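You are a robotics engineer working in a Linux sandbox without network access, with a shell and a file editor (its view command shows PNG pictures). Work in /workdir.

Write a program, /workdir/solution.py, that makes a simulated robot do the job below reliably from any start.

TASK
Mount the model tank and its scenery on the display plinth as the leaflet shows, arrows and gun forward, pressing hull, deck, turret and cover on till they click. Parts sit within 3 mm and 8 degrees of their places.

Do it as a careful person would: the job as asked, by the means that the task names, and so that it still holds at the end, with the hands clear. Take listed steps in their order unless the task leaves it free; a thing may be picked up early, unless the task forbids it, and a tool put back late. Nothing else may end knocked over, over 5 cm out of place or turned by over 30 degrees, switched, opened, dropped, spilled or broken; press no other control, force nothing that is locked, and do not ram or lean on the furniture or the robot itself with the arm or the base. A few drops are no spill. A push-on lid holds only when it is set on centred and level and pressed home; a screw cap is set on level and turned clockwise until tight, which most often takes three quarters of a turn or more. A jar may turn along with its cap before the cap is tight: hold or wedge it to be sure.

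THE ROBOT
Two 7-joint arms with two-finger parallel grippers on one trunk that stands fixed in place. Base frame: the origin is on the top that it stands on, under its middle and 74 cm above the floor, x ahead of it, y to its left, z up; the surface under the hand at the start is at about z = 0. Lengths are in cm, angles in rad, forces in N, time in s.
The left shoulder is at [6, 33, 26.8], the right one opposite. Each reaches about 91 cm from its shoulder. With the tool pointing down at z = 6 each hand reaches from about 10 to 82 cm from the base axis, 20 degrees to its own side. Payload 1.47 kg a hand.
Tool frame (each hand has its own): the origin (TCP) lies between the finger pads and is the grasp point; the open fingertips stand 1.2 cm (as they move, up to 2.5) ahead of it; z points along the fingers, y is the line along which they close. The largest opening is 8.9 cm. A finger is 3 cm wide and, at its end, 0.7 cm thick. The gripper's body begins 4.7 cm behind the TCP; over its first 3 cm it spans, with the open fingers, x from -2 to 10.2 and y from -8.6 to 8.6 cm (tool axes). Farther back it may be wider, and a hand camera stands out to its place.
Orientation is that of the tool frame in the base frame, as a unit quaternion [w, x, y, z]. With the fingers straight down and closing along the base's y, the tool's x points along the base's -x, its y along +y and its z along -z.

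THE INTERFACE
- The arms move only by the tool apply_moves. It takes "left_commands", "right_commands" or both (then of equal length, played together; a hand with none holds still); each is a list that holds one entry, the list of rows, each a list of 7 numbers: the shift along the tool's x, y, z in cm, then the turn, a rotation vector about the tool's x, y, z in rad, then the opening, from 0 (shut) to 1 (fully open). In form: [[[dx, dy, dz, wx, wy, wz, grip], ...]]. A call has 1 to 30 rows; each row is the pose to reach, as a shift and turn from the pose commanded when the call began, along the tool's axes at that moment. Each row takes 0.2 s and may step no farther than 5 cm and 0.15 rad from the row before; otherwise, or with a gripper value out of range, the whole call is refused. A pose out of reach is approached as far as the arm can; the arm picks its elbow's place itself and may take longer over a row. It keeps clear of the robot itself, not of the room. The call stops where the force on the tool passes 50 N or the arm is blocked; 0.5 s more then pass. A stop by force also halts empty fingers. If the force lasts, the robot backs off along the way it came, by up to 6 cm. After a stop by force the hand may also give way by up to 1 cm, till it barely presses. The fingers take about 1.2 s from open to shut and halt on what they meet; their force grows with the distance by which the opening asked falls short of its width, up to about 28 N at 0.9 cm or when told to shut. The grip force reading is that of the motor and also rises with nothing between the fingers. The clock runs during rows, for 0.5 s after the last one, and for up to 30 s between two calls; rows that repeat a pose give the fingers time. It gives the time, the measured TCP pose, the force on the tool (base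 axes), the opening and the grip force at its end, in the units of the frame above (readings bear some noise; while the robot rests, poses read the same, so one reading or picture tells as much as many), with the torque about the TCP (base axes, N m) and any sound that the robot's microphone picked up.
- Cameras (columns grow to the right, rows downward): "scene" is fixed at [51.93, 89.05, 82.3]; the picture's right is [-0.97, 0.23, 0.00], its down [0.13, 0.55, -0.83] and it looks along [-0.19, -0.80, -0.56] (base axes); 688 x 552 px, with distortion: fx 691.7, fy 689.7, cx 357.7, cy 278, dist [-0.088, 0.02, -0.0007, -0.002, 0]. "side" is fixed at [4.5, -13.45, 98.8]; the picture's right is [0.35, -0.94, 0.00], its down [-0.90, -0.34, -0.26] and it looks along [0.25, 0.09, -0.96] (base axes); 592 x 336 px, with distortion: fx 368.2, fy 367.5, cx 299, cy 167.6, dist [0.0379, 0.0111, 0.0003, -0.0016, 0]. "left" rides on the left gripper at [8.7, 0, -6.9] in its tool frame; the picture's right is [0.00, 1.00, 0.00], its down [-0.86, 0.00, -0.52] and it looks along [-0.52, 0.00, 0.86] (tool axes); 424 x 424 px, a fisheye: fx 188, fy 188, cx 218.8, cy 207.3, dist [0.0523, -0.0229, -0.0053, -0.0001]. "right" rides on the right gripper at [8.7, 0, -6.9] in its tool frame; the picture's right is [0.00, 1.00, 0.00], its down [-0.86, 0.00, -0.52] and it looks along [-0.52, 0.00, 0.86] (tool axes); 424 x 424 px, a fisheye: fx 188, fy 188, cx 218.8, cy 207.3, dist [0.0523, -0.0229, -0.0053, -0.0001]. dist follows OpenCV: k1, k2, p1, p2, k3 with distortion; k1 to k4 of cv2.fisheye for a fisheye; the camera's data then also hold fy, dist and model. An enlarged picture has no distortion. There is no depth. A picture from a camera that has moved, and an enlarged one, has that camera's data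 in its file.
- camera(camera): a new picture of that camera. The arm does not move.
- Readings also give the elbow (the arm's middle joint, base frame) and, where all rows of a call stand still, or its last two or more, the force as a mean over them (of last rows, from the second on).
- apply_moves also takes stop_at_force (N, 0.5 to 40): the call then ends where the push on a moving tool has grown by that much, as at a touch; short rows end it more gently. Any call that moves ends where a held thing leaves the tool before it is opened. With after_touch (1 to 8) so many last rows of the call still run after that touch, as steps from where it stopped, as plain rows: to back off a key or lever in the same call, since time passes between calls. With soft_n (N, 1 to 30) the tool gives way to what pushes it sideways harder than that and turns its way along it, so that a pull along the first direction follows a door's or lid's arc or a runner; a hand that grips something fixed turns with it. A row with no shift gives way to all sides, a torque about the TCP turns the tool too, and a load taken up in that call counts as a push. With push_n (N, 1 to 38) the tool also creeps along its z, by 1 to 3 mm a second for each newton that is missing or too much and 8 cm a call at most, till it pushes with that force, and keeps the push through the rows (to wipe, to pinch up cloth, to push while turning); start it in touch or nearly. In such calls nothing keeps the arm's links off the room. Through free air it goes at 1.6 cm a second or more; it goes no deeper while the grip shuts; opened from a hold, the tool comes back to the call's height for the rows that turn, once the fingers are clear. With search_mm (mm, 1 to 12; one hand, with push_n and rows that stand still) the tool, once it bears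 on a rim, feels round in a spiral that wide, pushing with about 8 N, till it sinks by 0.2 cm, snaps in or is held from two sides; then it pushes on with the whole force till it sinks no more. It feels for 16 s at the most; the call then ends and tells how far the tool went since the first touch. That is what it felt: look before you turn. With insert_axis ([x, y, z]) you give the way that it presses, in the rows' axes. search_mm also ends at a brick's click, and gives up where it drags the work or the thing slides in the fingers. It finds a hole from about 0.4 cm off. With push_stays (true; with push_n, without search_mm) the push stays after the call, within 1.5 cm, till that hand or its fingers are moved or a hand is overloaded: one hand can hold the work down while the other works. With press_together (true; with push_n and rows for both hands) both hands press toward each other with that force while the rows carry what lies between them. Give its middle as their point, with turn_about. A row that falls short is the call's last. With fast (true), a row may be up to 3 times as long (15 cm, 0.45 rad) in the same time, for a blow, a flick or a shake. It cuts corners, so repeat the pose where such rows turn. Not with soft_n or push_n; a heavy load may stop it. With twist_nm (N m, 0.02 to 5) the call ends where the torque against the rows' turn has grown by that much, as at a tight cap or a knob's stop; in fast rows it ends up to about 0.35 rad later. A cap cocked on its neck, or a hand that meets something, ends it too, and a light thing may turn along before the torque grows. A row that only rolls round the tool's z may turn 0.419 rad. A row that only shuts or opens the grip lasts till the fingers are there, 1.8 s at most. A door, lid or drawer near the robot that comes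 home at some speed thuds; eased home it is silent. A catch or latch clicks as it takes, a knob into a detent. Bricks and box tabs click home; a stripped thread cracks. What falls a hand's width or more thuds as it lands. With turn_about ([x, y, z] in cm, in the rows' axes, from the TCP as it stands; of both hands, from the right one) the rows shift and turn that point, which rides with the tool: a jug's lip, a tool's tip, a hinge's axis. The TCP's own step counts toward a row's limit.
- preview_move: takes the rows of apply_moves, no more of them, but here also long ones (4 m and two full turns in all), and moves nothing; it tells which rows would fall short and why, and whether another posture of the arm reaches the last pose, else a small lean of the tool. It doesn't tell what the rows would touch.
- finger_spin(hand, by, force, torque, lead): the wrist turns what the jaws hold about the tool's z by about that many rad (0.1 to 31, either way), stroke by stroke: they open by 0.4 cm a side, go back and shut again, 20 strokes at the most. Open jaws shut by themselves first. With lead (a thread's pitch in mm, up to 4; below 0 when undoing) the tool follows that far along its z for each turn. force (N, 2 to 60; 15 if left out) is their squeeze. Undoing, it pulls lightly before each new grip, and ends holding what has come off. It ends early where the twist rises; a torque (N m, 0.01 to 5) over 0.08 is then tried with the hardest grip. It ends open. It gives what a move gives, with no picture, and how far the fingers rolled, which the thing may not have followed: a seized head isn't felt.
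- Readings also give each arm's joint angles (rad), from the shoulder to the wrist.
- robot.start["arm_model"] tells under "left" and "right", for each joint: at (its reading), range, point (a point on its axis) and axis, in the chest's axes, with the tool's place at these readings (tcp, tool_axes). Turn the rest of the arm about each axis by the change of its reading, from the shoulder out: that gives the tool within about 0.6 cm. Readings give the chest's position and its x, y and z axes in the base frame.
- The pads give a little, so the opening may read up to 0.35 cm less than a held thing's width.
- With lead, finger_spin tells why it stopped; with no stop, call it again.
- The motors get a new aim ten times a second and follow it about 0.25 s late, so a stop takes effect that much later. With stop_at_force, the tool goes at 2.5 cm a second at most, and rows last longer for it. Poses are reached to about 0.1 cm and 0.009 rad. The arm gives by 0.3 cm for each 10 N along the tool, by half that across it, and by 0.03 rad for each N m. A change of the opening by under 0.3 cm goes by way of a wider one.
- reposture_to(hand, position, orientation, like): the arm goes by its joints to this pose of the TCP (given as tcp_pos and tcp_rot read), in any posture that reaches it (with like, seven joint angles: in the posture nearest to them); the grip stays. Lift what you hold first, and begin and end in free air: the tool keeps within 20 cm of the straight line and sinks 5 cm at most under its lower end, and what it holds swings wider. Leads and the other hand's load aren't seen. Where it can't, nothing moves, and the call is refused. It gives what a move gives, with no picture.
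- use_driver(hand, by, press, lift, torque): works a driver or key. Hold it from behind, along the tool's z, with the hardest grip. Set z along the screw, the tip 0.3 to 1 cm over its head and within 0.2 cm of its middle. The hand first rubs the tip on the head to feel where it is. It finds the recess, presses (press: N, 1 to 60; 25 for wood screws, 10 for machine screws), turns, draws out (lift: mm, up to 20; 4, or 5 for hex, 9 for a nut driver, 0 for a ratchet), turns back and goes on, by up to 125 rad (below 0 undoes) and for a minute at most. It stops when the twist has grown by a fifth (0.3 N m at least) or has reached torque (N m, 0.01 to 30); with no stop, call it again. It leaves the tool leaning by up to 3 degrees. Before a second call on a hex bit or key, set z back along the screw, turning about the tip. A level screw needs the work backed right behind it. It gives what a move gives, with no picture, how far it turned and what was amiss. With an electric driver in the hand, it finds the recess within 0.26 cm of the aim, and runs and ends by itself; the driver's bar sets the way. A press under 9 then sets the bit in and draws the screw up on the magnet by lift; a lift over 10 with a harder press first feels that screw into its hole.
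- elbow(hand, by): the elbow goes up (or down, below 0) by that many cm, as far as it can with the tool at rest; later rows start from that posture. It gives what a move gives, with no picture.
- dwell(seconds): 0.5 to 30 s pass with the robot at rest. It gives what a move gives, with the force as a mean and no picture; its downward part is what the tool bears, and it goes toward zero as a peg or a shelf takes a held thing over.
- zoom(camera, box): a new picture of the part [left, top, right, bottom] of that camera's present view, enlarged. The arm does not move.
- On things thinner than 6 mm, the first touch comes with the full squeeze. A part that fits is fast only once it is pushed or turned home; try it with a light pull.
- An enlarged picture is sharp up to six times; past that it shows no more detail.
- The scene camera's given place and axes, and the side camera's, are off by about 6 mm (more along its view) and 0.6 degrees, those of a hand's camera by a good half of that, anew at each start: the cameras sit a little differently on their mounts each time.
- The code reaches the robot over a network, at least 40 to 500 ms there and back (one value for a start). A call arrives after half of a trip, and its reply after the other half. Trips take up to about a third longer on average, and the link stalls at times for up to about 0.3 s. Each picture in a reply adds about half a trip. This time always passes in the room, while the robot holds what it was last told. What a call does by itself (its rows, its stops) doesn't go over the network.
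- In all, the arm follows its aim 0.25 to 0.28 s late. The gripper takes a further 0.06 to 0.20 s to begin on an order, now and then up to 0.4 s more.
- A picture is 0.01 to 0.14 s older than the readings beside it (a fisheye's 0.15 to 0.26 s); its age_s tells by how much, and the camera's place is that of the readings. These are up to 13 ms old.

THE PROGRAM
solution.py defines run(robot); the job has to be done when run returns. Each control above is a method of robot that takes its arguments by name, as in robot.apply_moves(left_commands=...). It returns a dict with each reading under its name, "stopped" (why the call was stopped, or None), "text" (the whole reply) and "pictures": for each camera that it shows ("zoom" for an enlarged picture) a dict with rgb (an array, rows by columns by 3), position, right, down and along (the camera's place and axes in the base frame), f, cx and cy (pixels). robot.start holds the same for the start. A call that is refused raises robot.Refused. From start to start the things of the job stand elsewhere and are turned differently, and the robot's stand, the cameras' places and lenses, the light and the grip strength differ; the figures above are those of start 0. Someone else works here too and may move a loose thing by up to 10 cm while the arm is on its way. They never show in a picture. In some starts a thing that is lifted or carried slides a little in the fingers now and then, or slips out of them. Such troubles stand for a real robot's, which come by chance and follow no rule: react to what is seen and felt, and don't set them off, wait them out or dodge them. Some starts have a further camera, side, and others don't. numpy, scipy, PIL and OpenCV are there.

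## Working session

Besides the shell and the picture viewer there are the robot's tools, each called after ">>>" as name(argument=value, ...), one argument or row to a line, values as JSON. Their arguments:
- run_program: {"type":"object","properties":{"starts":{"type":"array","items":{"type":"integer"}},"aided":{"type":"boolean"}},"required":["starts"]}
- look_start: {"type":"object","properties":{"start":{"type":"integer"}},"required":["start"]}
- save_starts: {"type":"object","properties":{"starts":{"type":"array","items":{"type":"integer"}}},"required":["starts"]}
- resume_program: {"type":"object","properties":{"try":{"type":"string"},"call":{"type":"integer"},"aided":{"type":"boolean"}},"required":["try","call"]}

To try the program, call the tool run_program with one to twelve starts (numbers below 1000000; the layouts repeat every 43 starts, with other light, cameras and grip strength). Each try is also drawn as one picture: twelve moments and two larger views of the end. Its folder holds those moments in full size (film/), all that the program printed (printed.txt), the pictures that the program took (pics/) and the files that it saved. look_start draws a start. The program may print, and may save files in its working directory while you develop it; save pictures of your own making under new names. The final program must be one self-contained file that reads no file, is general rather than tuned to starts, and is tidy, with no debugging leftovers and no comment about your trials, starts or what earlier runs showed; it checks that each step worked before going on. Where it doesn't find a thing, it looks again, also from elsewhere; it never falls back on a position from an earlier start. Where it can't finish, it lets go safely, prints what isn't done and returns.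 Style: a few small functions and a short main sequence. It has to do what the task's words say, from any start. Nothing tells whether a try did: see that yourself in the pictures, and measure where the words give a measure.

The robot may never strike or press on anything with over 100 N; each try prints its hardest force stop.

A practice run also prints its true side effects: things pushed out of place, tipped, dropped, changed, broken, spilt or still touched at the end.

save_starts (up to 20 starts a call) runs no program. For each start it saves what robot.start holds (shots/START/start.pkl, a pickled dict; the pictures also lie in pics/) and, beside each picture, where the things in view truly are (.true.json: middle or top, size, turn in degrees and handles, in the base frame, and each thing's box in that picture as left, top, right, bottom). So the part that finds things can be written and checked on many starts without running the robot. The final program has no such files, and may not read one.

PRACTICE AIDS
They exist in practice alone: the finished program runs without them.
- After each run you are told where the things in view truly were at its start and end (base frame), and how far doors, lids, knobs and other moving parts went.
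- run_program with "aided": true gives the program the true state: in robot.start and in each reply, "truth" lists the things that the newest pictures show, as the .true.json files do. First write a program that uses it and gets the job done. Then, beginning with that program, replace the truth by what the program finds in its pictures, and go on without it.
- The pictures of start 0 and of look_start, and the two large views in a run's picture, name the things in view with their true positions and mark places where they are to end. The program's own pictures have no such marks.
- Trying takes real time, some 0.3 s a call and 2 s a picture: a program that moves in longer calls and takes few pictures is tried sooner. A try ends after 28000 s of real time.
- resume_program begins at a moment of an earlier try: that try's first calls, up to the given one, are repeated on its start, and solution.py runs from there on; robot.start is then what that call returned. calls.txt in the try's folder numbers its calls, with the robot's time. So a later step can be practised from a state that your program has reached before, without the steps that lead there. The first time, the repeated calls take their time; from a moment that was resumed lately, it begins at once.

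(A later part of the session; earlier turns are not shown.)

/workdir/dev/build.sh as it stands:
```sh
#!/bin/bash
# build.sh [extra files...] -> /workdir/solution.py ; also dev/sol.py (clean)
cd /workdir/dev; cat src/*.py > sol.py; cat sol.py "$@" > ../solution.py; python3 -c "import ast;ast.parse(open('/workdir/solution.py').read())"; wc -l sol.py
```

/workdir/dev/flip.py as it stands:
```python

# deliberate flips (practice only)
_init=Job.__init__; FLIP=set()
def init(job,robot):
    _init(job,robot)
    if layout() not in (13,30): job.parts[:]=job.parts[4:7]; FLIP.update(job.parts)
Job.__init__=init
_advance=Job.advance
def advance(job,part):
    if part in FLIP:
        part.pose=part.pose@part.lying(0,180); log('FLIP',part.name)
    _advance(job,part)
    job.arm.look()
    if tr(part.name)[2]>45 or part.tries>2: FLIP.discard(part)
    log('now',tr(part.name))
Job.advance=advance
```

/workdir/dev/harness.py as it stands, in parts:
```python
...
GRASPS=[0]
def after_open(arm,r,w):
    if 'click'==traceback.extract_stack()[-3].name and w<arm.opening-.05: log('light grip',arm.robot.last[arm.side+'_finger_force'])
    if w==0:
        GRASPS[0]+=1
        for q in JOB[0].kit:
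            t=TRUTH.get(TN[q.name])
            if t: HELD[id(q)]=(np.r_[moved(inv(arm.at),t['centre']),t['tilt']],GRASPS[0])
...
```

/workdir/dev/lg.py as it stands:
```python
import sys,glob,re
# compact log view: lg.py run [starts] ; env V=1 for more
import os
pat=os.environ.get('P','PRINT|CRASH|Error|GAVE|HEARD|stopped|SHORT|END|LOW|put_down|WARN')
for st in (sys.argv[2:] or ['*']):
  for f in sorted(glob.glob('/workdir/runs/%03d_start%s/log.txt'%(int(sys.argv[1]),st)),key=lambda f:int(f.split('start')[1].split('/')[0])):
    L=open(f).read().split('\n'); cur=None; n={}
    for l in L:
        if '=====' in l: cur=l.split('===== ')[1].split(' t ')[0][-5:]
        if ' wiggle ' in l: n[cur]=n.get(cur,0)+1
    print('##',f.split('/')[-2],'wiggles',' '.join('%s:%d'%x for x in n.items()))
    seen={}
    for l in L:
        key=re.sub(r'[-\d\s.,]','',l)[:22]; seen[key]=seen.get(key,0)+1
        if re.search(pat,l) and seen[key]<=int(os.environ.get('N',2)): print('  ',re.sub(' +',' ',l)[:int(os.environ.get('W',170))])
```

```bash
cd /workdir/dev; P="PRINT|CRASH|Error|line [0-9]|GAVE|DRAG|WARN|DONE|END|now" N=5 W=130 python3 lg.py 43 | grep -v "now.*, 0, \[[1-9]"
```

```text
## 043_start4 wiggles 
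   [2] CRASH Traceback (most recent call last):
    File "solution.py", line 1300, in run
    File "solution.py", line 1193, in run
    File "solution.py", line 1244, in g
    File "solution.py", line 1188, in work_on
    File "solution.py", line 1179, in attempt
   TypeError: after_open() missing 1 required positional argument: 'w'
   [2] END real 4 cpu 0 pics 0
## 043_start9 wiggles 
   [2] CRASH Traceback (most recent call last):
    File "solution.py", line 1300, in run
    File "solution.py", line 1193, in run
    File "solution.py", line 1244, in g
    File "solution.py", line 1188, in work_on
    File "solution.py", line 1179, in attempt
   TypeError: after_open() missing 1 required positional argument: 'w'
   [2] END real 4 cpu 0 pics 0
## 043_start13 wiggles 
   [2] CRASH Traceback (most recent call last):
    File "solution.py", line 1300, in run
    File "solution.py", line 1193, in run
    File "solution.py", line 1244, in g
    File "solution.py", line 1188, in work_on
    File "solution.py", line 1179, in attempt
   TypeError: after_open() missing 1 required positional argument: 'w'
   [2] END real 4 cpu 0 pics 0
## 043_start16 wiggles 
   [2] CRASH Traceback (most recent call last):
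    File "solution.py", line 1300, in run
    File "solution.py", line 1193, in run
    File "solution.py", line 1244, in g
    File "solution.py", line 1188, in work_on
    File "solution.py", line 1179, in attempt
   TypeError: after_open() missing 1 required positional argument: 'w'
   [2] END real 5 cpu 0 pics 0
## 043_start30 wiggles 
   [2] CRASH Traceback (most recent call last):
    File "solution.py", line 1300, in run
    File "solution.py", line 1193, in run
    File "solution.py", line 1244, in g
    File "solution.py", line 1188, in work_on
    File "solution.py", line 1179, in attempt
   TypeError: after_open() missing 1 required positional argument: 'w'
   [2] END real 6 cpu 0 pics 0
## 043_start31 wiggles 
   [2] CRASH Traceback (most recent call last):
    File "solution.py", line 1300, in run
    File "solution.py", line 1193, in run
    File "solution.py", line 1244, in g
    File "solution.py", line 1188, in work_on
    File "solution.py", line 1179, in attempt
   TypeError: after_open() missing 1 required positional argument: 'w'
   [2] END real 7 cpu 0 pics 0
```

```bash
cd /workdir/dev; sed -i 's/def after_open(arm,r,w):/def after_open(arm,r,w=9):/' harness.py; ./build.sh harness.py layouts.py flip.py; python3 -m pyflakes sol.py 2>/dev/null | head
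```

```text
1199 sol.py
```

>>> run_program(
  starts=[13,4],
  aided=true,
)

```text
start 13: the program ran to its end; ended at 646 s after 339 calls; force stops 0; side effects: none; picture: runs/044_start13/film.png
truly, at the start (base frame, cm): display plinth middle [18.8, 2.3, 1.2], turned 165.0 degrees; miniature brick wall middle [42.8, -32.5, 1.2], turned -100.0 degrees; name plate middle [43.2, -3.8, 1.0], turned -153.0 degrees; miniature fir tree middle [25.7, -7.1, 2.1], turned 33.0 degrees; miniature oil drums middle [27.7, 17.6, 0.9], turned 142.0 degrees; tracked lower hull middle [6.1, -23.7, 0.9], turned -16.0 degrees; model deck middle [27.3, -24.2, 0.5], turned -89.0 degrees; model turret middle [30.1, -13.6, 0.7], turned -19.0 degrees; clear display cover middle [38.2, 12.8, 2.9], turned -89.0 degrees; display case leaflet middle [58.6, -6.3, 13.3], turned -88.0 degrees; toy tank carton middle [62.0, 29.1, 15.0], turned -92.0 degrees; toy tank carton middle [62.0, 29.5, 5.0], turned -89.0 degrees; turret roof middle [31.6, 45.1, 0.8], turned -84.0 degrees; commander figure middle [40.0, 46.0, 1.7], turned -90.0 degrees
truly, at the end (base frame, cm): display plinth middle [18.8, 2.2, 1.2], turned 165.0 degrees; miniature brick wall middle [25.3, -1.2, 2.5], turned 165.0 degrees; name plate middle [25.9, 2.2, 2.3], turned 166.0 degrees; miniature fir tree middle [10.6, 3.0, 3.4], turned 23.0 degrees; miniature oil drums middle [11.4, 5.5, 2.2], turned 165.0 degrees; tracked lower hull middle [18.0, 2.4, 2.7], turned 165.0 degrees; model deck middle [18.0, 2.4, 3.8], turned 165.0 degrees; model turret middle [21.0, 1.7, 4.6], turned 165.0 degrees; clear display cover middle [18.8, 2.2, 3.9], turned 166.0 degrees; toy tank carton middle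 [62.0, 29.1, 15.0], turned -92.0 degrees; toy tank leaflet middle [58.9, 65.5, 13.3], turned -90.0 degrees
Setback: the name plate slipped out of the fingers.
All parts are mounted.

start 4: the program ran to its end; ended at 1440 s after 676 calls; force stops 0; side effects: dc turret on the floor; picture: runs/044_start4/film.png
truly, at the start (base frame, cm): display plinth middle [28.6, -8.7, 1.2], turned -86.0 degrees; miniature brick wall middle [25.2, 6.1, 1.2], turned -27.0 degrees; name plate middle [38.8, -9.0, 1.0], turned -17.0 degrees; miniature fir tree middle [20.9, -13.0, 2.1], turned 27.0 degrees; miniature oil drums middle [37.9, 1.6, 0.9], turned 146.0 degrees; tracked lower hull middle [19.3, -23.6, 0.9], turned 176.0 degrees; model deck middle [32.6, -26.7, 0.5], turned 171.0 degrees; model turret middle [46.2, -12.5, 0.7], turned 91.0 degrees; clear display cover middle [43.1, 19.9, 2.9], turned 5.0 degrees; toy tank carton middle [67.0, 29.1, 15.0], turned -92.0 degrees; display case leaflet middle [64.4, -6.5, 13.3], turned -90.0 degrees; toy tank carton middle [67.0, 29.5, 5.0], turned -89.0 degrees; commander figure middle [45.0, 46.0, 1.7], turned -90.0 degrees; turret roof middle [36.6, 45.1, 0.8], turned -84.0 degrees; toy turret middle [27.0, 45.1, 1.0], turned -95.0 degrees
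truly, at the end (base frame, cm): display plinth middle [28.9, -8.7, 1.2], turned -86.0 degrees; miniature brick wall middle [25.2, 6.1, 1.2], turned -27.0 degrees; name plate middle [38.7, -9.1, 1.0], turned -18.0 degrees; miniature fir tree middle [20.9, -13.0, 2.1], turned 27.0 degrees; miniature oil drums middle [37.9, 1.6, 0.9], turned 146.0 degrees; tracked lower hull middle [28.9, -9.5, 2.7], turned -86.0 degrees; model deck middle [28.9, -9.5, 3.8], turned -86.0 degrees; model turret middle [9.6, -37.3, -73.3], turned 89.0 degrees; clear display cover middle [43.1, 19.9, 2.9], turned 5.0 degrees; toy tank carton middle [67.0, 29.1, 15.0], turned -92.0 degrees; commander figure middle [45.0, 46.0, 1.7], turned -90.0 degrees
Setback: the turret did not turn up in any view.
Setback: the turret did not turn up in any view.
Setback: the turret did not turn up in any view.
Setback: the turret did not turn up in any view.
Not mounted: turret.
```

```bash
cd /workdir/dev; P="PRINT|CRASH|Error|line [0-9]|GAVE|DRAG|WARN|DONE|END|now" N=6 W=130 python3 lg.py 44 | grep -v "now.*, 0, \[[1-9]"
```

```text
## 044_start4 wiggles hull:1 deck:1
   [77] now ([19.3, -25.0, 0.9], -90.0, 0, [0.0, 1.8])
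   [102] now ([19.2, -24.0, 0.9], -90.0, 0, [0.0, 1.8])
   [131] now ([19.3, -23.4, 0.9], -90.0, 0, [0.0, 1.8])
   [163] DONE hull ('off', [0.13, 0.04, 0.0, 0.0], 'tilt', 0)
   [180] now ([32.4, -26.7, 0.5], -90.0, 0, [0.0, 1.0])
   [195] WARN guard [-0.03 0.08 0.23] 3 F [-0.3, 0.6, 1.2]
   [205] now ([32.4, -30.6, 0.5], 90.0, 180, [0.0, 1.0])
   [263] DONE deck ('off', [-0.05, -0.06, 0.03, 0.0], 'tilt', 0)
   [269] WARN elbow right [9.64, -3.91, 32.86] [45.92, -7.98, 3.2] [-1.536, -1.267, 2.079, 1.538, 0.257, 1.471, 2.073]
   [271] WARN elbow right [9.54, -3.84, 32.82] [46.0, -7.92, 2.7] [-1.543, -1.278, 2.084, 1.529, 0.262, 1.47, 2.077]
   [272] WARN elbow right [9.69, -4.51, 32.88] [46.0, -7.96, 2.71] [-1.538, -1.278, 2.082, 1.536, 0.262, 1.463, 2.073]
   [273] WARN elbow right [9.69, -4.51, 32.88] [46.0, -7.96, 2.71] [-1.538, -1.278, 2.082, 1.536, 0.262, 1.463, 2.073]
   [274] WARN elbow right [9.73, -4.02, 32.96] [46.08, -7.94, 3.51] [-1.534, -1.267, 2.072, 1.536, 0.255, 1.471, 2.065]
   [285] WARN elbow right [16.72, -60.19, 32.61] [26.99, -24.66, 27.16] [-1.304, 1.513, 2.477, 2.522, -0.744, 1.991, -0.136]
   [546] PRINT Setback: the turret did not turn up in any view. 
   [581] PRINT Setback: the turret did not turn up in any view. 
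   [617] PRINT Setback: the turret did not turn up in any view. 
   [645] PRINT Setback: the turret did not turn up in any view. 
   [646] GAVE UP turret ([9.6, -37.3, -73.3], 89.0, 0, [-74.0, -72.5])
   [648] PRINT Not mounted: turret. 
   [648] END real 1145 cpu 137 pics 194
## 044_start13 wiggles wall:1 plate:1 drums:1 hull:1 cover:2
   [85] DONE wall ('off', [0.02, -0.0, 0.0, 0.0], 'tilt', 0)
   [112] PRINT Setback: the name plate slipped out of the fingers. 
   [150] DONE name plate ('off', [-0.05, -0.06, 0.0, 0.0], 'tilt', 0)
   [175] DONE drums ('off', [0.01, 0.06, 0.0, 0.0], 'tilt', 0)
   [200] DONE tree ('off', [0.03, 0.05, 0.0, -142.0], 'tilt', 0)
   [211] DRAGGED [ 4.08 -18.13 0. -15. 0. 0. ] ([4.3, -19.1, 0.9], -20.0, 0, [0.0, 1.8])
   [212] now ([4.3, -19.1, 0.9], -20.0, 0, [0.0, 1.8])
   [243] DONE hull ('off', [0.05, 0.01, 0.0, 0.0], 'tilt', 0)
   [265] DONE deck ('off', [-0.03, 0.01, 0.03, 0.0], 'tilt', 0)
   [288] DONE turret ('off', [0.09, 0.04, 0.0, 0.0], 'tilt', 0)
   [314] DONE cover ('off', [0.0, 0.0, 0.0, 1.0], 'tilt', 0)
   [316] PRINT All parts are mounted. 
   [316] END real 593 cpu 45 pics 87
```

```bash
cd /workdir/dev; awk '/\[205\] now/,0' ../runs/044_start4/log.txt | grep -v "WARN elbow\|measure\|touch\|LOW" | sed 's/  */ /g; s/np.float64//; s/model //' | cut -c1-150 | head -90
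```

```text
[205] now ([32.4, -30.6, 0.5], 90.0, 180, [0.0, 1.0])
[214] inspect deck [ 32. -31.] 0.97 ([32.49, -30.51, 0.0, -90.0], 'lying', ([32.4, -30.6, 0.5], 90.0, 180, [0.0, 1.0]))
[215] choose 9 ('right', [32.49, -29.1, 2.7, -1.57, 0.98], [32.49, -33.54, 5.08, -1.57, -0.98], (1.0))
[225] MOVED deck [32.4, -30.6, 0.5] 90.0 -> [32.5, -30.5, 1.3] 90.0 180
[226] picked w 3.95 17.2 3.4
[227] SLID deck [ -0.02 -0.06 0.05 -113. ] hand tilt -0.98 z 12.5 tilt 67
[230] MOVED deck [32.5, -30.9, 4.6] -89.0 -> [32.5, -33.6, 0.5] -90.0 0
[231] put_down [ 32.49 -31.43 4.43 90. 67.67 -0. ] ([32.5, -33.6, 0.5], -90.0, 0, [0.0, 1.0])
[232] now ([32.5, -33.6, 0.5], -90.0, 0, [0.0, 1.0])
[240] inspect deck [ 32. -34.] 0.97 ('err', [0.03, 0.0, 0.0, -0.0])
[241] choose 9 ('right', [32.5, -33.63, 2.87, 1.57, 0.0], [28.69, -9.55, 6.14, 1.64, 0.0], (0.9))
[250] MOVED deck [32.6, -33.6, 0.5] -89.0 -> [32.6, -33.7, 1.4] -89.0 0
[251] picked w 3.97 17.4 3.42
[256] light grip 5.9
[257] MOVED deck [28.9, -9.5, 4.9] -86.0 -> [29.0, -9.5, 4.0] -86.0 0
[258] MOVED deck [29.0, -9.5, 4.0] -86.0 -> [28.9, -9.5, 3.8] -86.0 0
[258] wiggle 18 -0.02 2
[262] now ([28.9, -9.5, 3.8], -86.0, 0, [3.3, 4.3])
[263] DONE deck ('off', [-0.05, -0.06, 0.03, 0.0], 'tilt', 0)
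[263] ===== turret t 572.3
[263] FLIP turret
[264] choose 9 ('right', [45.75, -8.4, 2.73, -1.57, 0.98], [45.75, -12.95, 8.17, -1.57, -0.98], (6.1))
[274] MOVED turret [46.1, -12.5, 0.7] 92.0 -> [46.2, -12.5, 1.5] 92.0 1
[275] picked w 3.47 16.9 2.92
[277] SLID turret [ 0.08 -0.07 0.04 111. ] hand tilt -0.98 z 15.6 tilt 112
[280] MOVED turret [45.7, -9.4, 5.1] -91.0 -> [44.2, -11.2, 0.7] -68.0 180
[281] put_down [ 45.75 -10.92 7.28 -90. -67.67 0. ] ([44.2, -11.2, 0.7], -68.0, 180, [0.0, 1.5])
[282] now ([44.2, -11.2, 0.7], -68.0, 180, [0.0, 1.5])
[291] inspect turret [ 45. -14.] 0.93 ([45.34, -13.81, 0.0, -65.0], 'lying', ([44.2, -11.2, 0.7], -68.0, 180, [0.0, 1.5]))
[292] choose 9 ('right', [46.02, -15.26, 2.73, 2.01, 0.98], [44.1, -11.14, 8.17, 2.01, -0.98], (8.2))
[301] MOVED turret [44.3, -11.2, 0.7] -68.0 -> [44.3, -11.2, 1.5] -68.0 180
[302] picked w 3.45 16.8 2.9
[304] SLID turret [ 0.01 0.02 0. -113. ] hand tilt -0.98 z 15.5 tilt 67
[307] MOVED turret [45.8, -14.4, 4.9] 114.0 -> [45.7, -8.2, 0.8] 141.0 178
[308] put_down [ 44.95 -12.97 7.28 115. -67.67 0. ] ([45.6, -8.3, 0.7], 140.0, 180, [0.0, 1.5])
[309] now ([45.6, -8.3, 0.7], 140.0, 180, [0.0, 1.5])
[316] inspect turret [43. -6.] 0.94 ([43.25, -6.34, 0.0, 140.0], 'lying', ([45.6, -8.3, 0.7], 140.0, 180, [0.0, 1.5]))
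[316] choose 9 None
[317] choose 9 ('right', [43.25, -6.34, 2.68, -0.7, 0.0], [32.37, -27.17, 2.68, -0.79, 0.0], (4.1))
[326] MOVED turret [45.6, -8.3, 0.7] 140.0 -> [45.7, -8.2, 1.4] 140.0 180
[327] picked w 3.46 17.2 2.91
[332] put_down [ 32.37 -27.17 1.2 135. 0. 180. ] ([34.7, -29.3, 0.7], 135.0, 180, [0.0, 1.5])
[333] now ([34.7, -29.3, 0.7], 135.0, 180, [0.0, 1.5])
[341] inspect turret [ 32. -27.] 0.94 ([32.67, -27.25, 0.0, 135.0], 'lying', ([34.7, -29.3, 0.7], 135.0, 180, [0.0, 1.5]))
[342] choose 9 ('right', [31.37, -25.95, 2.54, -0.79, 1.12], [34.7, -29.27, 8.47, -0.79, -0.84], (1.6))
[352] MOVED turret [34.8, -29.3, 0.7] 135.0 -> [34.8, -29.3, 1.5] 135.0 180
[353] picked w 3.51 16.9 2.96
[354] SLID turret [ -0.02 0.02 -0.04 -113. ] hand tilt -0.84 z 15.9 tilt 67
[357] MOVED turret [32.4, -26.7, 4.9] -47.0 -> [43.0, -26.0, 0.7] -84.0 175
[358] MOVED turret [43.0, -26.0, 0.7] -84.0 -> [42.5, -26.1, 0.7] -75.0 180
[358] put_down [ 33.33 -27.9 7.28 -45. -67.67 -0. ] ([42.5, -26.1, 0.7], -75.0, 180, [0.0, 1.5])
[359] now ([42.5, -26.1, 0.7], -75.0, 180, [0.0, 1.5])
[368] inspect turret [ 43. -29.] 0.95 ([43.17, -28.75, 0.0, -75.0], 'lying', ([42.5, -26.1, 0.7], -75.0, 180, [0.0, 1.5]))
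[369] choose 9 ('right', [43.58, -30.29, 2.73, 1.83, 0.98], [42.41, -25.9, 8.17, 1.83, -0.98], (7.7))
[378] MOVED turret [42.5, -26.1, 0.7] -75.0 -> [42.5, -26.1, 1.4] -75.0 180
[379] picked w 3.51 17.0 2.96
[380] SLID turret [ 0. 0.07 -0.01 -113. ] hand tilt -0.98 z 15.5 tilt 67
[383] MOVED turret [43.4, -29.4, 4.9] 103.0 -> [37.4, -25.3, 0.7] 60.0 180
[384] put_down [ 42.93 -27.86 7.28 105. -67.67 0. ] ([37.4, -25.3, 0.7], 60.0, 180, [0.0, 1.5])
[385] now ([37.4, -25.3, 0.7], 60.0, 180, [0.0, 1.5])
[392] inspect turret [ 39. -23.] 0.95 ([38.75, -22.72, 0.0, 60.0], 'lying', ([37.4, -25.3, 0.7], 60.0, 180, [0.0, 1.5]))
[392] choose 9 None
[393] choose 9 ('right', [38.75, -22.72, 2.68, 1.05, 0.0], [25.81, -25.55, 2.68, -0.79, 0.0], (1.9))
[402] MOVED turret [37.4, -25.4, 0.7] 61.0 -> [37.5, -25.3, 1.6] 61.0 180
[403] picked w 3.5 16.6 2.95
[408] put_down [ 25.81 -25.55 1.2 -45. 0. 180. ] ([23.8, -23.7, 0.7], -45.0, 180, [0.0, 1.5])
[409] now ([23.8, -23.7, 0.7], -45.0, 180, [0.0, 1.5])
[418] inspect turret [ 26. -26.] 0.94 ([25.92, -25.74, 0.0, -45.0], 'lying', ([23.8, -23.7, 0.7], -45.0, 180, [0.0, 1.5]))
[419] choose 9 ('right', [27.22, -27.04, 2.54, 2.36, 1.12], [23.9, -23.72, 8.47, 2.36, -0.84], (1.8))
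[426] MOVED turret [23.8, -23.7, 0.7] -45.0 -> [23.9, -23.5, 0.7] -44.0 180
[428] MOVED turret [23.9, -23.5, 0.7] -44.0 -> [23.9, -23.6, 1.5] -44.0 180
[429] picked w 3.46 17.5 2.91
[430] SLID turret [ 0.07 0.04 -0.1 -112. ] hand tilt -0.84 z 15.9 tilt 68
[433] MOVED turret [26.3, -26.2, 4.9] 136.0 -> [23.6, -20.5, 0.8] 143.0 179
[434] put_down [ 25.27 -25.09 7.28 135. -67.67 -0. ] ([23.6, -20.6, 0.7], 143.0, 180, [0.0, 1.5])
[435] now ([23.6, -20.6, 0.7], 143.0, 180, [0.0, 1.5])
[442] inspect turret [ 21. -19.] 0.94 ([21.42, -18.84, 0.0, 145.0], 'lying', ([23.6, -20.6, 0.7], 143.0, 180, [0.0, 1.5]))
[442] choose 9 None
[443] choose 9 ('right', [21.42, -18.84, 2.68, -0.61, 0.0], [25.81, -25.55, 2.68, -0.79, 0.0], (2.0))
[452] MOVED turret [23.6, -20.6, 0.7] 143.0 -> [23.6, -20.7, 1.5] 143.0 180
[453] picked w 3.48 14.9 2.93
[458] put_down [ 25.81 -25.55 1.2 135. 0. 180. ] ([28.2, -27.9, 0.7], 135.0, 180, [0.0, 1.5])
[459] now ([28.2, -27.9, 0.7], 135.0, 180, [0.0, 1.5])
[468] inspect turret [ 26. -26.] 0.92 ([26.17, -25.82, 0.0, 135.0], 'lying', ([28.2, -27.9, 0.7], 135.0, 180, [0.0, 1.5]))
[469] choose 9 ('right', [25.04, -24.69, 2.73, -0.79, 0.98], [28.26, -27.9, 8.17, -0.79, -0.98], (0.9))
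[479] MOVED turret [28.3, -27.8, 0.7] 135.0 -> [28.2, -27.9, 1.7] 135.0 178
[480] SLID turret [ 0.17 0.1 -0.1 -2. ] hand tilt 0.98 z 10.1 tilt 178
[480] picked w 3.47 16.6 2.92
[481] SLID turret [ -0.08 -0.07 0.01 -112. ] hand tilt -0.98 z 15.6 tilt 66
[484] MOVED turret [25.8, -25.4, 4.8] -46.0 -> [32.1, -29.7, 5.4] -8.0 89
```

```bash
cd /workdir/dev; ls; cat build.sh; wc -l src/*; cat src/1_geometry.py src/2_kit.py
```

```text
a.txt
a1.py
a2.py
a3.py
am.py
b.txt
ba.py
ba1.py
ba2.py
ba3.py
build.sh
c1.py
c2.py
c3.py
cal.pkl
ck.py
cn.py
common.py
drop.py
e1.py
e2.py
e3.py
e4.py
ed.py
flip.py
h1.py
harness.py
hullv.pkl
k1.py
k2.py
lay1.png
lay2.png
layouts.py
lg.py
m.png
m_deck.png
m_drums.png
m_hull.png
m_plate.png
m_tree.png
m_turret.png
m_wall.png
motion.py
o1.py
o2.py
off.py
p1.py
p2.py
pairs39.pkl
par0.pkl
par8.pkl
pl.py
plinthv.pkl
s2.py
s3.py
sk.py
sol.py
src
src_039
st.py
stub.py
survey.py
t.png
t1.py
t2.png
tile.py
tr.py
x1.py
x2.py
x3.py
x4.py
x5.py
#!/bin/bash
# build.sh [extra files...] -> /workdir/solution.py ; also dev/sol.py (clean)
cd /workdir/dev; cat src/*.py > sol.py; cat sol.py "$@" > ../solution.py; python3 -c "import ast;ast.parse(open('/workdir/solution.py').read())"; wc -l sol.py
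   81 src/1_geometry.py
  103 src/2_kit.py
  142 src/3_vision.py
  101 src/4_search.py
  264 src/5_arm.py
   90 src/6_plan.py
  418 src/7_job.py
 1199 total
"""Mounts the model tank and its scenery on the display plinth.

Parts are found by colour and outline with the hand cameras, gripped across their sides and lowered
into their seats by touch. Lengths are in cm and angles in rad. A frame is a 4 x 4 matrix. A hand's
pose is (x, y, z, yaw, tilt): yaw is the side on which its camera is, and tilt raises the camera.
"""
from contextlib import suppress
from dataclasses import dataclass
from itertools import combinations_with_replacement, islice, product
from math import atan2, cos, pi, sin, sqrt

import cv2
import numpy as np
from numpy.linalg import inv, norm
from scipy.ndimage import gaussian_filter1d, map_coordinates
from scipy.optimize import least_squares
from scipy.spatial.transform import Rotation


class Setback(Exception):
    """A step did not work, but may when it is tried again."""


# ---------------------------------------------------------------- geometry

def frame(x=0.0, y=0.0, z=0.0, yaw=0.0, pitch=0.0, roll=0.0):
    matrix = np.eye(4)
    matrix[:3, :3] = Rotation.from_euler("ZYX", [yaw, pitch, roll]).as_matrix()
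    matrix[:3, 3] = x, y, z
    return matrix


def nudge(change):
    """The frame of a shift and a rotation vector."""
    matrix = np.eye(4)
    matrix[:3, :3] = cv2.Rodrigues(np.array(change[3:], float))[0]
    matrix[:3, 3] = change[:3]
    return matrix


def change_of(matrix):
    return np.r_[matrix[:3, 3], Rotation.from_matrix(matrix[:3, :3]).as_rotvec()]


def moved(matrix, points):
    return np.asarray(points) @ matrix[:3, :3].T + matrix[:3, 3]


def hand_frame(pose):
    return frame(*pose[:4], -pose[4], pi)


def hand_pose(matrix):
    return np.r_[matrix[:3, 3], atan2(matrix[0, 1], -matrix[1, 1]), atan2(matrix[2, 0], -matrix[2, 2])]


def raised(pose, height):
    return pose + np.array([0, 0, height, 0, 0])


def wrap(angle):
    return (angle + pi) % (2 * pi) - pi


def difference(pose, other):
    return np.r_[pose[:3] - other[:3], wrap(pose[3:] - other[3:])]


def mirrored(*points):
    return np.r_[points, np.multiply(points, [1, -1, 1])].astype(float)


def box(length, width, low, high, x=0.0, y=0.0):
    return np.array(list(product((x - length / 2, x + length / 2), (y - width / 2, y + width / 2), (low, high))))


def lathe(*rings, x=0.0):
    """A round body, given by (radius, height) pairs."""
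    return np.array([(x + r * cos(a), r * sin(a), z) for r, z in rings for a in np.arange(20) * pi / 10])


# ---------------------------------------------------------------- the kit

ONE_WAY = [(0, 0), (pi, pi)]
EITHER_WAY = list(product((0, pi), repeat=2))
ANY_WAY = list(product(np.arange(8) * pi / 4, (pi / 2, -pi / 2)))

# Colours are RGB as shares of the table's.
TABLE, RIM, BLACK, SAND = (1, 1, 1), (0.55, 0.55, 0.55), (0.38, 0.37, 0.35), (0.92, 0.76, 0.51)
BRICK, MORTAR, BRASS, YELLOW = (0.59, 0.33, 0.26), (0.9, 0.71, 0.6), (0.86, 0.7, 0.34), (1.3, 1.07, 0.3)
BLUE, FIR, OLIVE, SOOT = (0.29, 0.43, 0.69), (0.21, 0.42, 0.21), (0.33, 0.35, 0.3), (0.25, 0.25, 0.25)
GREEN, GRILLE, LETTERING = (0.45, 0.54, 0.39), (0.35, 0.4, 0.31), (0.6, 0.5, 0.28)


@dataclass(eq=False)
class Part:
    """A part in its own frame: the origin is under its middle, and its front is toward -x."""
    name: str
    pieces: list                # convex point sets that make up its outline
    paints: list                # (point set, colour) pairs that draw it, in this order
    tint: tuple                 # RGB weights under which it is brighter than its surroundings
    seat: tuple = (0, 0, 0)     # its place in the plinth's frame
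    depth: float = 0.0          # how far it sinks into its seat
    width: float = 0.0          # between the fingers
    grip: float = 0.0           # height of the fingertips over its foot
    ways: list = None           # the hand's yaw on the part and over the plinth
    clicks: bool = False
    clear: bool = False
    falls: tuple = ()           # pitch and roll, in degrees, at which it can lie on its side
    solids: list = None         # the room that it takes up, where that is more than the pieces
    par: float = 0.87           # the likeness at which a find is sure
    pose: np.ndarray = None     # where it was last seen
    likeness: float = 0.0       # how well it matched there
    known: bool = False         # it has been found at some time
    lost: bool = True           # it has to be looked for
    tries: int = 0

    def __post_init__(self):
        self.solids = self.solids or self.pieces
        self.points = np.vstack(self.solids)
        self.spots = np.vstack([list(product(*map(np.linspace, s.min(0), s.max(0), (7, 3, 2)))) for s in self.solids])
        self.radius = norm(self.points[:, :2], axis=1).max()
        self.colour = self.paints[len(self.pieces) - 1][1]

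    def was_near(self, pose):
        return self.known and norm(pose[:2, 3] - self.pose[:2, 3]) < 18

    def lying(self, pitch, roll):
        """Its frame when it lies on the table, turned by so many degrees."""
        turn = frame(0, 0, 0, 0, *np.radians([pitch, roll]))
        return frame(*-turn[:2, 2], -moved(turn, self.points)[:, 2].min()) @ turn

    def rests(self):
        """The frames in which it may lie; at first it stands."""
        return [np.eye(4), *(self.lying(*fall) for fall in self.falls * self.known)]

    def on_table(self):
        return any(np.allclose(self.pose[2], rest[2]) for rest in [*self.rests(), self.lying(0, 180)])


def painted(colour, *pieces):
    return [(piece, colour) for piece in pieces]


def arrow(tip, z):
    return painted(YELLOW, mirrored((tip, 0, z), (tip + 1.38, 0.81, z)), box(1.7, 0.68, z, z, x=tip + 2.15))


def make_kit():
    """The plinth, and then the parts in the order of the leaflet."""
    base, ground = box(20.4, 6.4, 0, 1), box(19.31, 5.32, 1.1, 1.8)
    wall = [box(3.6, 1, 0, 0.4), *(box(3.47 - 0.475 * i, 0.69, 0.4, 1.555 + 0.239 * i) for i in range(4))]
    plate = [box(4.6, 0.8, 0, 0.4), box(4.6, 0.5, 0.4, 1.85)]
    drums = [box(2, 1.6, 0, 0.4), *(lathe((0.429, 0.4), (0.429, 1.72), x=x) for x in (-0.457, 0.457))]
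    tree = [lathe((0.8, 0), (0.8, 0.4)), lathe((0.95, 0.7), (0.95, 1.4), (0.72, 2.4), (0.03, 4.2))]
    hull = [box(9.82, 4.1, 1.65, 1.8),
            mirrored((-5, 2, 1.4), (4.85, 2, 1.4), (-5, 2, 0.85), (4.85, 2, 0.85), (-3.7, 2, 0), (3.5, 2, 0))]
    deck = [mirrored((-4.92, 2.03, 0.33), (4.92, 2.03, 0.33), (-3.35, 1.94, 1), (4.84, 1.94, 1)), box(8.7, 2.5, 0, 0.3)]
    octagon = [(-2.34, 0.69), (-1.33, 1.66), (1.12, 1.66), (2.34, 1.245)]
    turret = [mirrored(*[(x, y, z) for x, y in octagon for z in (0.35, 1.2)]), box(5.9, 0.22, 0.8, 1, x=-5.25)]
    sight, rim = box(0.25, 0.25, 1.5, 1.5, -1.15, 0.68), box(19.8, 5.8, 0, 0.15)
    return [
        Part("plinth", [ground], [(base, BLACK), (ground, SAND), *arrow(-1.61, 1.8)], (0.5, 0.5, -1),
             solids=[base, ground]),
        Part("wall", wall, [*painted(BRICK, *wall), (box(2.8, 0.6, 2.1, 2.1), MORTAR)], (1, -0.7, -0.7),
             (-7.2, 1.7, 1.3), 0.5, 0.71, 0.75, EITHER_WAY, falls=((0, 95),), par=0.82),
        Part("name plate", plate, [*painted(BRASS, *plate), (box(3.8, 0, 0.85, 1.4), LETTERING)], (0.5, 0.5, -1.2),
             (-6.9, -1.8, 1.3), 0.5, 0.53, 0.75, EITHER_WAY, falls=((0, 96),), par=0.82),
        Part("drums", drums, painted(BLUE, *drums), (-1, -0.3, 1),
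             (7.99, -1.33, 1.3), 0.5, 0.83, 0.75, EITHER_WAY, falls=((0, 106), (95, 0))),
        Part("tree", tree, list(zip(tree, (SAND, FIR))), (-0.4, 0.2, -0.6),
             (8.1, 1.3, 1.3), 0.5, 2.0, 0.7, ANY_WAY, falls=((0, 99),)),
        Part("hull", hull, painted(OLIVE, *hull) + arrow(-2.77, 0.63), (-0.4, 0, -0.4),
             (0.85, 0, 1.8), 0.25, 4.09, 0.6, ONE_WAY, clicks=True),
        Part("deck", deck, [*painted(GREEN, *deck), (box(2.4, 3, 1, 1, x=3.2), GRILLE)], (-0.5, 1, -0.8),
             (0.85, 0, 3.27), 0.3, 3.96, 0.48, ONE_WAY, clicks=True),
        Part("turret", turret, [*painted(GREEN, *turret), (sight, SOOT)], (-0.5, 1, -0.8),
             (0.63, 0, 3.9), 0.37, 3.43, 0.48, ONE_WAY, clicks=True),
        Part("cover", [rim], [(box(20.1, 6.1, 0, 0), RIM), (box(19, 5, 0, 0), TABLE)], (-0.3, -0.3, -0.3),
             (0, 0, 1), 0.8, 5.82, 3.0, EITHER_WAY, clicks=True, clear=True, par=0.58,
             solids=[box(19.8, 5.8, 0, 5.8)]),
    ]
```

```bash
cd /workdir/dev; cat src/3_vision.py src/4_search.py
```

```text
# ---------------------------------------------------------------- measuring by outline

MOUNT = np.array([[0, -0.8557, -0.5175, 8.673], [1, 0, 0, 0], [0, -0.5175, 0.8557, -6.917], [0, 0, 0, 1]])
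CAST = (0.96, 0.99, 1)  # the table's hue beside white


def project(lens, camera, points):
    seen = (points - camera[:3, 3]) @ camera[:3, :3]
    if lens.get("model") == "fisheye":
        off_axis = np.hypot(seen[..., :1], seen[..., 1:2]) + 1e-9
        angle = np.arctan2(off_axis, seen[..., 2:])
        scale = angle * np.polyval([*lens["dist"][::-1], 1], angle ** 2) / off_axis
    else:
        scale = 1 / np.maximum(seen[..., 2:], 0.5)
    return seen[..., :2] * scale * lens["f"] + [lens["cx"], lens["cy"]]


def zoom_box(lens, camera, points):
    """The box in the fisheye picture whose enlargement, which is free of distortion, shows the points."""
    rays = np.clip(project(dict(f=1, cx=0, cy=0), camera, points), (-1.6, -1.4), (1.6, 0.8))
    middle, half = (rays.min(0) + rays.max(0)) / 2, max(0.19, np.ptp(rays, axis=0).max() / 2 + 0.08)
    square = np.array([[(middle[0] + x, middle[1] + y, 1) for x in (-half, half)] for y in (-half, half)])
    corners = project(lens, np.eye(4), square)
    edges = corners[:, 0, 0].max(), corners[0, :, 1].max(), corners[:, 1, 0].min(), corners[1, :, 1].min()
    return [int(edge) for edge in np.clip(np.add(edges, (-2, -2, 3, 3)), 0, lens["rgb"].shape[0] - 1)]


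class View:
    """A picture of a hand's camera, with a mask of what is hidden in it and a drawing of what is expected."""

    def __init__(self, picture, white, mount_error):
        self.picture, self.mount_error = picture, mount_error
        self.rgb = (picture["rgb"] / white / CAST).astype(np.float32)
        self.nominal = np.eye(4)
        self.nominal[:3] = np.transpose([picture[key] for key in ("right", "down", "along", "position")])
        self.eye, self.hand = self.nominal[:3, 3], self.nominal @ inv(MOUNT)
        self.hidden, self.backdrop = np.zeros(self.rgb.shape[:2], np.uint8), np.ones_like(self.rgb)
        if picture.get("model") == "fisheye":
            self.hidden = cv2.dilate(cv2.erode(np.uint8(picture["rgb"].max(2) < 12), np.ones((5, 5))), np.ones((15, 15)))

    def hide(self, pieces):
        self.hidden |= cv2.dilate(self.mask(pieces), np.ones((15, 15)))

    def project(self, points):
        return project(self.picture, self.nominal @ nudge(self.mount_error), points)

    def mask(self, pieces):
        mask = np.zeros(self.rgb.shape[:2], np.uint8)
        for piece in pieces:
            fill(mask, self.project(piece), 1)
        return mask


def fill(image, pixels, value):
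    cv2.fillConvexPoly(image, cv2.convexHull(np.round(pixels * 16).astype(np.int32)), value, shift=4)


def outline(view, part, pose):
    """Points of the part that lie on its visible outline, with their outward directions in the picture."""
    points, normals = [], []
    for piece in part.pieces:
        pixels = view.project(moved(pose, piece))
        corners = cv2.convexHull(pixels.astype(np.float32), returnPoints=False).ravel()
        for i, j in zip(corners, np.roll(corners, -1)):
            side = pixels[j] - pixels[i]
            count = int(np.clip(norm(side) / 3, 1, 300))
            points.extend(piece[i] + np.outer((np.arange(count) + 0.5) / count, piece[j] - piece[i]))
            normals.extend([side[::-1] * [1, -1] / (norm(side) + 1e-9)] * count)
    points, normals = np.array(points), np.array(normals)
    covered = view.mask([moved(pose, piece) for piece in part.pieces]) | view.hidden
    covered = np.pad(covered[5:-5, 5:-5], 5, constant_values=1)
    beside = view.project(moved(pose, points)) + 2 * normals
    visible = map_coordinates(covered, beside.T[::-1], order=0, cval=1) == 0
    return points[visible], normals[visible]


def nearest_edges(view, part, pose, reach):
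    """Pairs the outline with the edges within `reach` pixels, and tells which of those are distinct."""
    points, normals = outline(view, part, pose)
    if len(points) < 20:
        raise Setback(f"the {part.name} went out of sight")
    contrast = cv2.GaussianBlur(view.rgb, (0, 0), 0.7)
    contrast = (np.log(0.2 + contrast) if reach > 3 else contrast) @ part.tint   # the log hides shading but shifts edges
    steps = np.arange(-reach - 3, reach + 3.1, 0.5)
    pixels = view.project(moved(pose, points))
    lines = pixels[:, None] + steps[:, None] * normals[:, None]
    fall = -gaussian_filter1d(map_coordinates(contrast, lines.T[::-1], order=1, mode="nearest").T, 2, order=1)
    peak = (fall * np.exp(-0.5 * (steps / reach) ** 2))[:, 6:-6].argmax(1) + 6
    before, at, after = (fall[np.arange(len(peak)), peak + i] for i in (-1, 0, 1))
    offset = steps[peak] + np.clip(0.25 * (before - after) / np.minimum(before - 2 * at + after, -1e-9), -0.5, 0.5)
    distinct = (at > np.maximum(before, after)) & (at > max(0.006, 0.25 * np.median(at)))
    return points, normals, pixels + offset[:, None] * normals, distinct


def misfit(view, pose, edges):
    points, normals, pixels, distinct = edges
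    return ((view.project(moved(pose, points)) - pixels) * normals).sum(1)[distinct]


def shifted(pose, x, y, yaw):
    """The pose slid over the table and turned on the spot."""
    return frame(*(pose[:3, 3] + (x, y, 0)), yaw) @ frame(*-pose[:3, 3]) @ pose


def solve(errors, count, reach):
    return least_squares(lambda x: np.r_[errors(x), 3 * x], np.zeros(count), loss="cauchy",
                         f_scale=max(0.7, reach / 4), x_scale="jac", max_nfev=15).x


def fit(view, part, pose):
    """The pose near the given one at which the part's outline lies on the picture's edges."""
    pixels_per_cm = view.picture["f"] / norm(pose[:3, 3] - view.eye)
    for reach in np.geomspace(np.clip(0.3 * pixels_per_cm, 6, 16), 3, 4).round():
        edges = nearest_edges(view, part, pose, reach)
        pose = shifted(pose, *solve(lambda x: misfit(view, shifted(pose, *x), edges), 3, reach))
    return pose


def support(view, part, pose):
    """The share of the outline that the picture bears out."""
    edges = nearest_edges(view, part, pose, 4)
    return (abs(misfit(view, pose, edges)) < 2).sum() / len(edges[0])


def fit_mount(views, part, pose):
    """Finds a part's pose together with the mount error that several views of it share."""
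    mount_error = views[0].mount_error
    for reach in (24, 14, 8, 5, 3):
        edges = [nearest_edges(view, part, pose, reach) for view in views]
        so_far = mount_error.copy()

        def errors(x):
            mount_error[:] = so_far + x[3:]
            trial = shifted(pose, *x[:3])
            return np.concatenate([*map(misfit, views, [trial] * len(views), edges), mount_error[3:] / 0.005])

        amounts = solve(errors, 9, reach)
        mount_error[:] = so_far + amounts[3:]
        pose = shifted(pose, *amounts[:3])
    return pose


# ---------------------------------------------------------------- finding by colour

OPPONENTS = np.array([[0.25, 2.4, 0.6], [0.25, -3.3, 0.6], [0.25, 0.9, -1.2]], np.float32)


def signature(rgb):
    """Brightness, redness and yellowness on a log scale, with strong ones damped; all are zero for the table."""
    signs = np.log((rgb + 0.1) / 1.1) @ OPPONENTS
    return signs / np.sqrt(1 + 0.4 * (signs ** 2).sum(-1, keepdims=True))


def overhead(view, part, grid, cell):
    """The signatures at a level grid of points, and how well each of them is seen."""
    pixels = view.project(grid).astype(np.float32)
    blur = 0.01 + 0.3 * np.median(norm(np.diff(pixels, axis=0), axis=2))
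    rgb = cv2.remap(cv2.GaussianBlur(view.rgb, (0, 0), blur), pixels, None, cv2.INTER_LINEAR)
    seen = cv2.remap(1 - view.hidden, pixels, None, cv2.INTER_NEAREST).astype(np.float32)
    table = cv2.morphologyEx(rgb[..., 2], cv2.MORPH_CLOSE, np.ones((int(8 / cell) | 1,) * 2))
    signs = signature(rgb / np.maximum(table, 0.45)[..., None])
    if part.clear:  # all that shows of it is a faint, thin rim
        rim = cv2.morphologyEx(signs[..., 0], cv2.MORPH_BLACKHAT, np.ones((int(1 / cell) | 1,) * 2))
        signs = np.dstack([-0.35 * np.clip((rim - 0.012) / 0.04, 0, 1), 0.3 * norm(signs, axis=2), 0 * rim])
    else:           # hues that the part does not have count less
        hues = signature(np.float32([colour for _, colour in part.paints]))
        kinship = (signs @ hues.T / norm(hues, axis=1)).max(2) / (norm(signs, axis=2) + 1e-6)
        signs *= np.clip(4 * kinship - 2.7, 0.55, 1)[..., None]
    backdrop = cv2.remap(view.backdrop, pixels, None, cv2.INTER_NEAREST, borderValue=TABLE)
    before = (backdrop != TABLE).any(2)     # there, only a change from the expected colour to the part's counts
    hue, behind = signature(np.float32(part.colour)), signature(backdrop[before])
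    apart = norm(hue - behind, axis=1) + 1e-6
    share = (norm(signs[before] - behind, axis=1) - norm(signs[before] - hue, axis=1)) / apart
    signs[before] = np.outer(np.clip(0.5 + share, 0, 1), hue)
    seen[before] *= (apart > 0.17) & (not part.clear)
    return signs * seen[..., None], seen


def drawing(view, part, pose, middle, radius, cell):
    """How the part at that pose would look on the grid round `middle`, and the area that it spans."""
    eye, count = view.eye, 2 * radius + 1
    rgb, area = np.ones((3 * count, 3 * count, 3), np.float32), np.zeros((count, count), np.float32)
    for piece, colour in part.paints:
        rays = moved(pose, piece) - eye
        cells = (eye + rays * (middle[2] - eye[2]) / rays[:, 2:] - middle)[:, :2] / cell + radius
        fill(rgb, 3 * cells + 1, colour)
        fill(area, cells, 1)
    margin = cv2.getStructuringElement(cv2.MORPH_ELLIPSE, (2 * int(1.3 / cell) + 1,) * 2)
    return signature(cv2.blur(rgb, (5, 5))[1::3, 1::3]), cv2.dilate(area, margin)


def matches(views, part, poses, reach):
    """Slides drawings of the part at these poses over the table. Yields likeness (up to 1) and pose, best first."""
    middle = np.r_[poses[0][:2, 3], moved(poses[0], part.pieces[-1])[:, 2].mean()]
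    size = norm(np.vstack(part.pieces), axis=1).max() + 2
    cell = 0.25 if reach[0] > 10 else size / 60
    radius = int(size / cell)
    xs, ys = (np.arange(-int(r / cell) - radius, int(r / cell) + radius + 1) * cell for r in reach)
    likeness = np.zeros((len(poses), len(ys) - 2 * radius, len(xs) - 2 * radius), np.float32)
    for view in views:
        signs, seen = overhead(view, part, middle + np.stack(np.meshgrid(xs, ys, 0), -1)[:, :, 0], cell)
        weights = np.dstack([0.3 + 0.7 * seen, (signs ** 2).sum(2)])
        for k, pose in enumerate(poses):
            drawn, area = drawing(view, part, pose, middle, radius, cell)
            likeness[k] += (2 * cv2.matchTemplate(signs, drawn, cv2.TM_CCORR)
                            / cv2.matchTemplate(weights, np.dstack([(drawn ** 2).sum(2), area]), cv2.TM_CCORR))
    while True:
        k, j, i = np.unravel_index(likeness.argmax(), likeness.shape)
        yield likeness[k, j, i] / len(views), shifted(poses[k], xs[i + radius], ys[j + radius], 0)
        likeness[:, max(0, j - radius):j + radius, max(0, i - radius):i + radius] = 0


def settled(views, part, pose):
    """The best match that is found by raising and tilting the part from that pose."""
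    changes = np.array(list(product((0, -1, 1), repeat=4))) * (0.5, 0.25, 0.17, 0.1)
    for step in (1, 1, 1, 0.5, 0.5, 0.25):
        poses = [frame(z=z) @ pose @ nudge([0, 0, 0, *turn]) for z, *turn in step * changes]
        likeness, pose = next(matches(views, part, [p for p in poses if moved(p, part.points)[:, 2].min() > -0.2], (1, 1)))
    return likeness, pose


def shows_top(views, part, pose):
    """Tells whether the mark on the part's top is there."""
    mark, colour = part.paints[len(part.pieces)]
    due, shares = signature(np.float32(colour)) - signature(np.float32(part.colour)), []
    for view in views:
        fitted, signs = fit(view, part, pose), signature(view.rgb)
        on_mark, on_body = (signs[view.mask([moved(fitted, piece)]) > 0] for piece in (mark, part.pieces[0]))
        shares.append((on_mark.mean(0) - np.median(on_body, axis=0)) @ due / (due @ due))
    return np.mean(shares) > 0.35


def all_ways(part, place, levels=(0,), turns=72):
    """The poses in which the part may lie at that place."""
    return [frame(*place, level, turn * 2 * pi / turns) @ rest
            for level in levels for rest in part.rests() for turn in range(turns)]


def sweep(view, part):
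    """The likeliest places of the part in the strip of the table under a lookout."""
    return matches([view], part, all_ways(part, (28, view.eye[1] - 3), turns=48), (32, 17))
```

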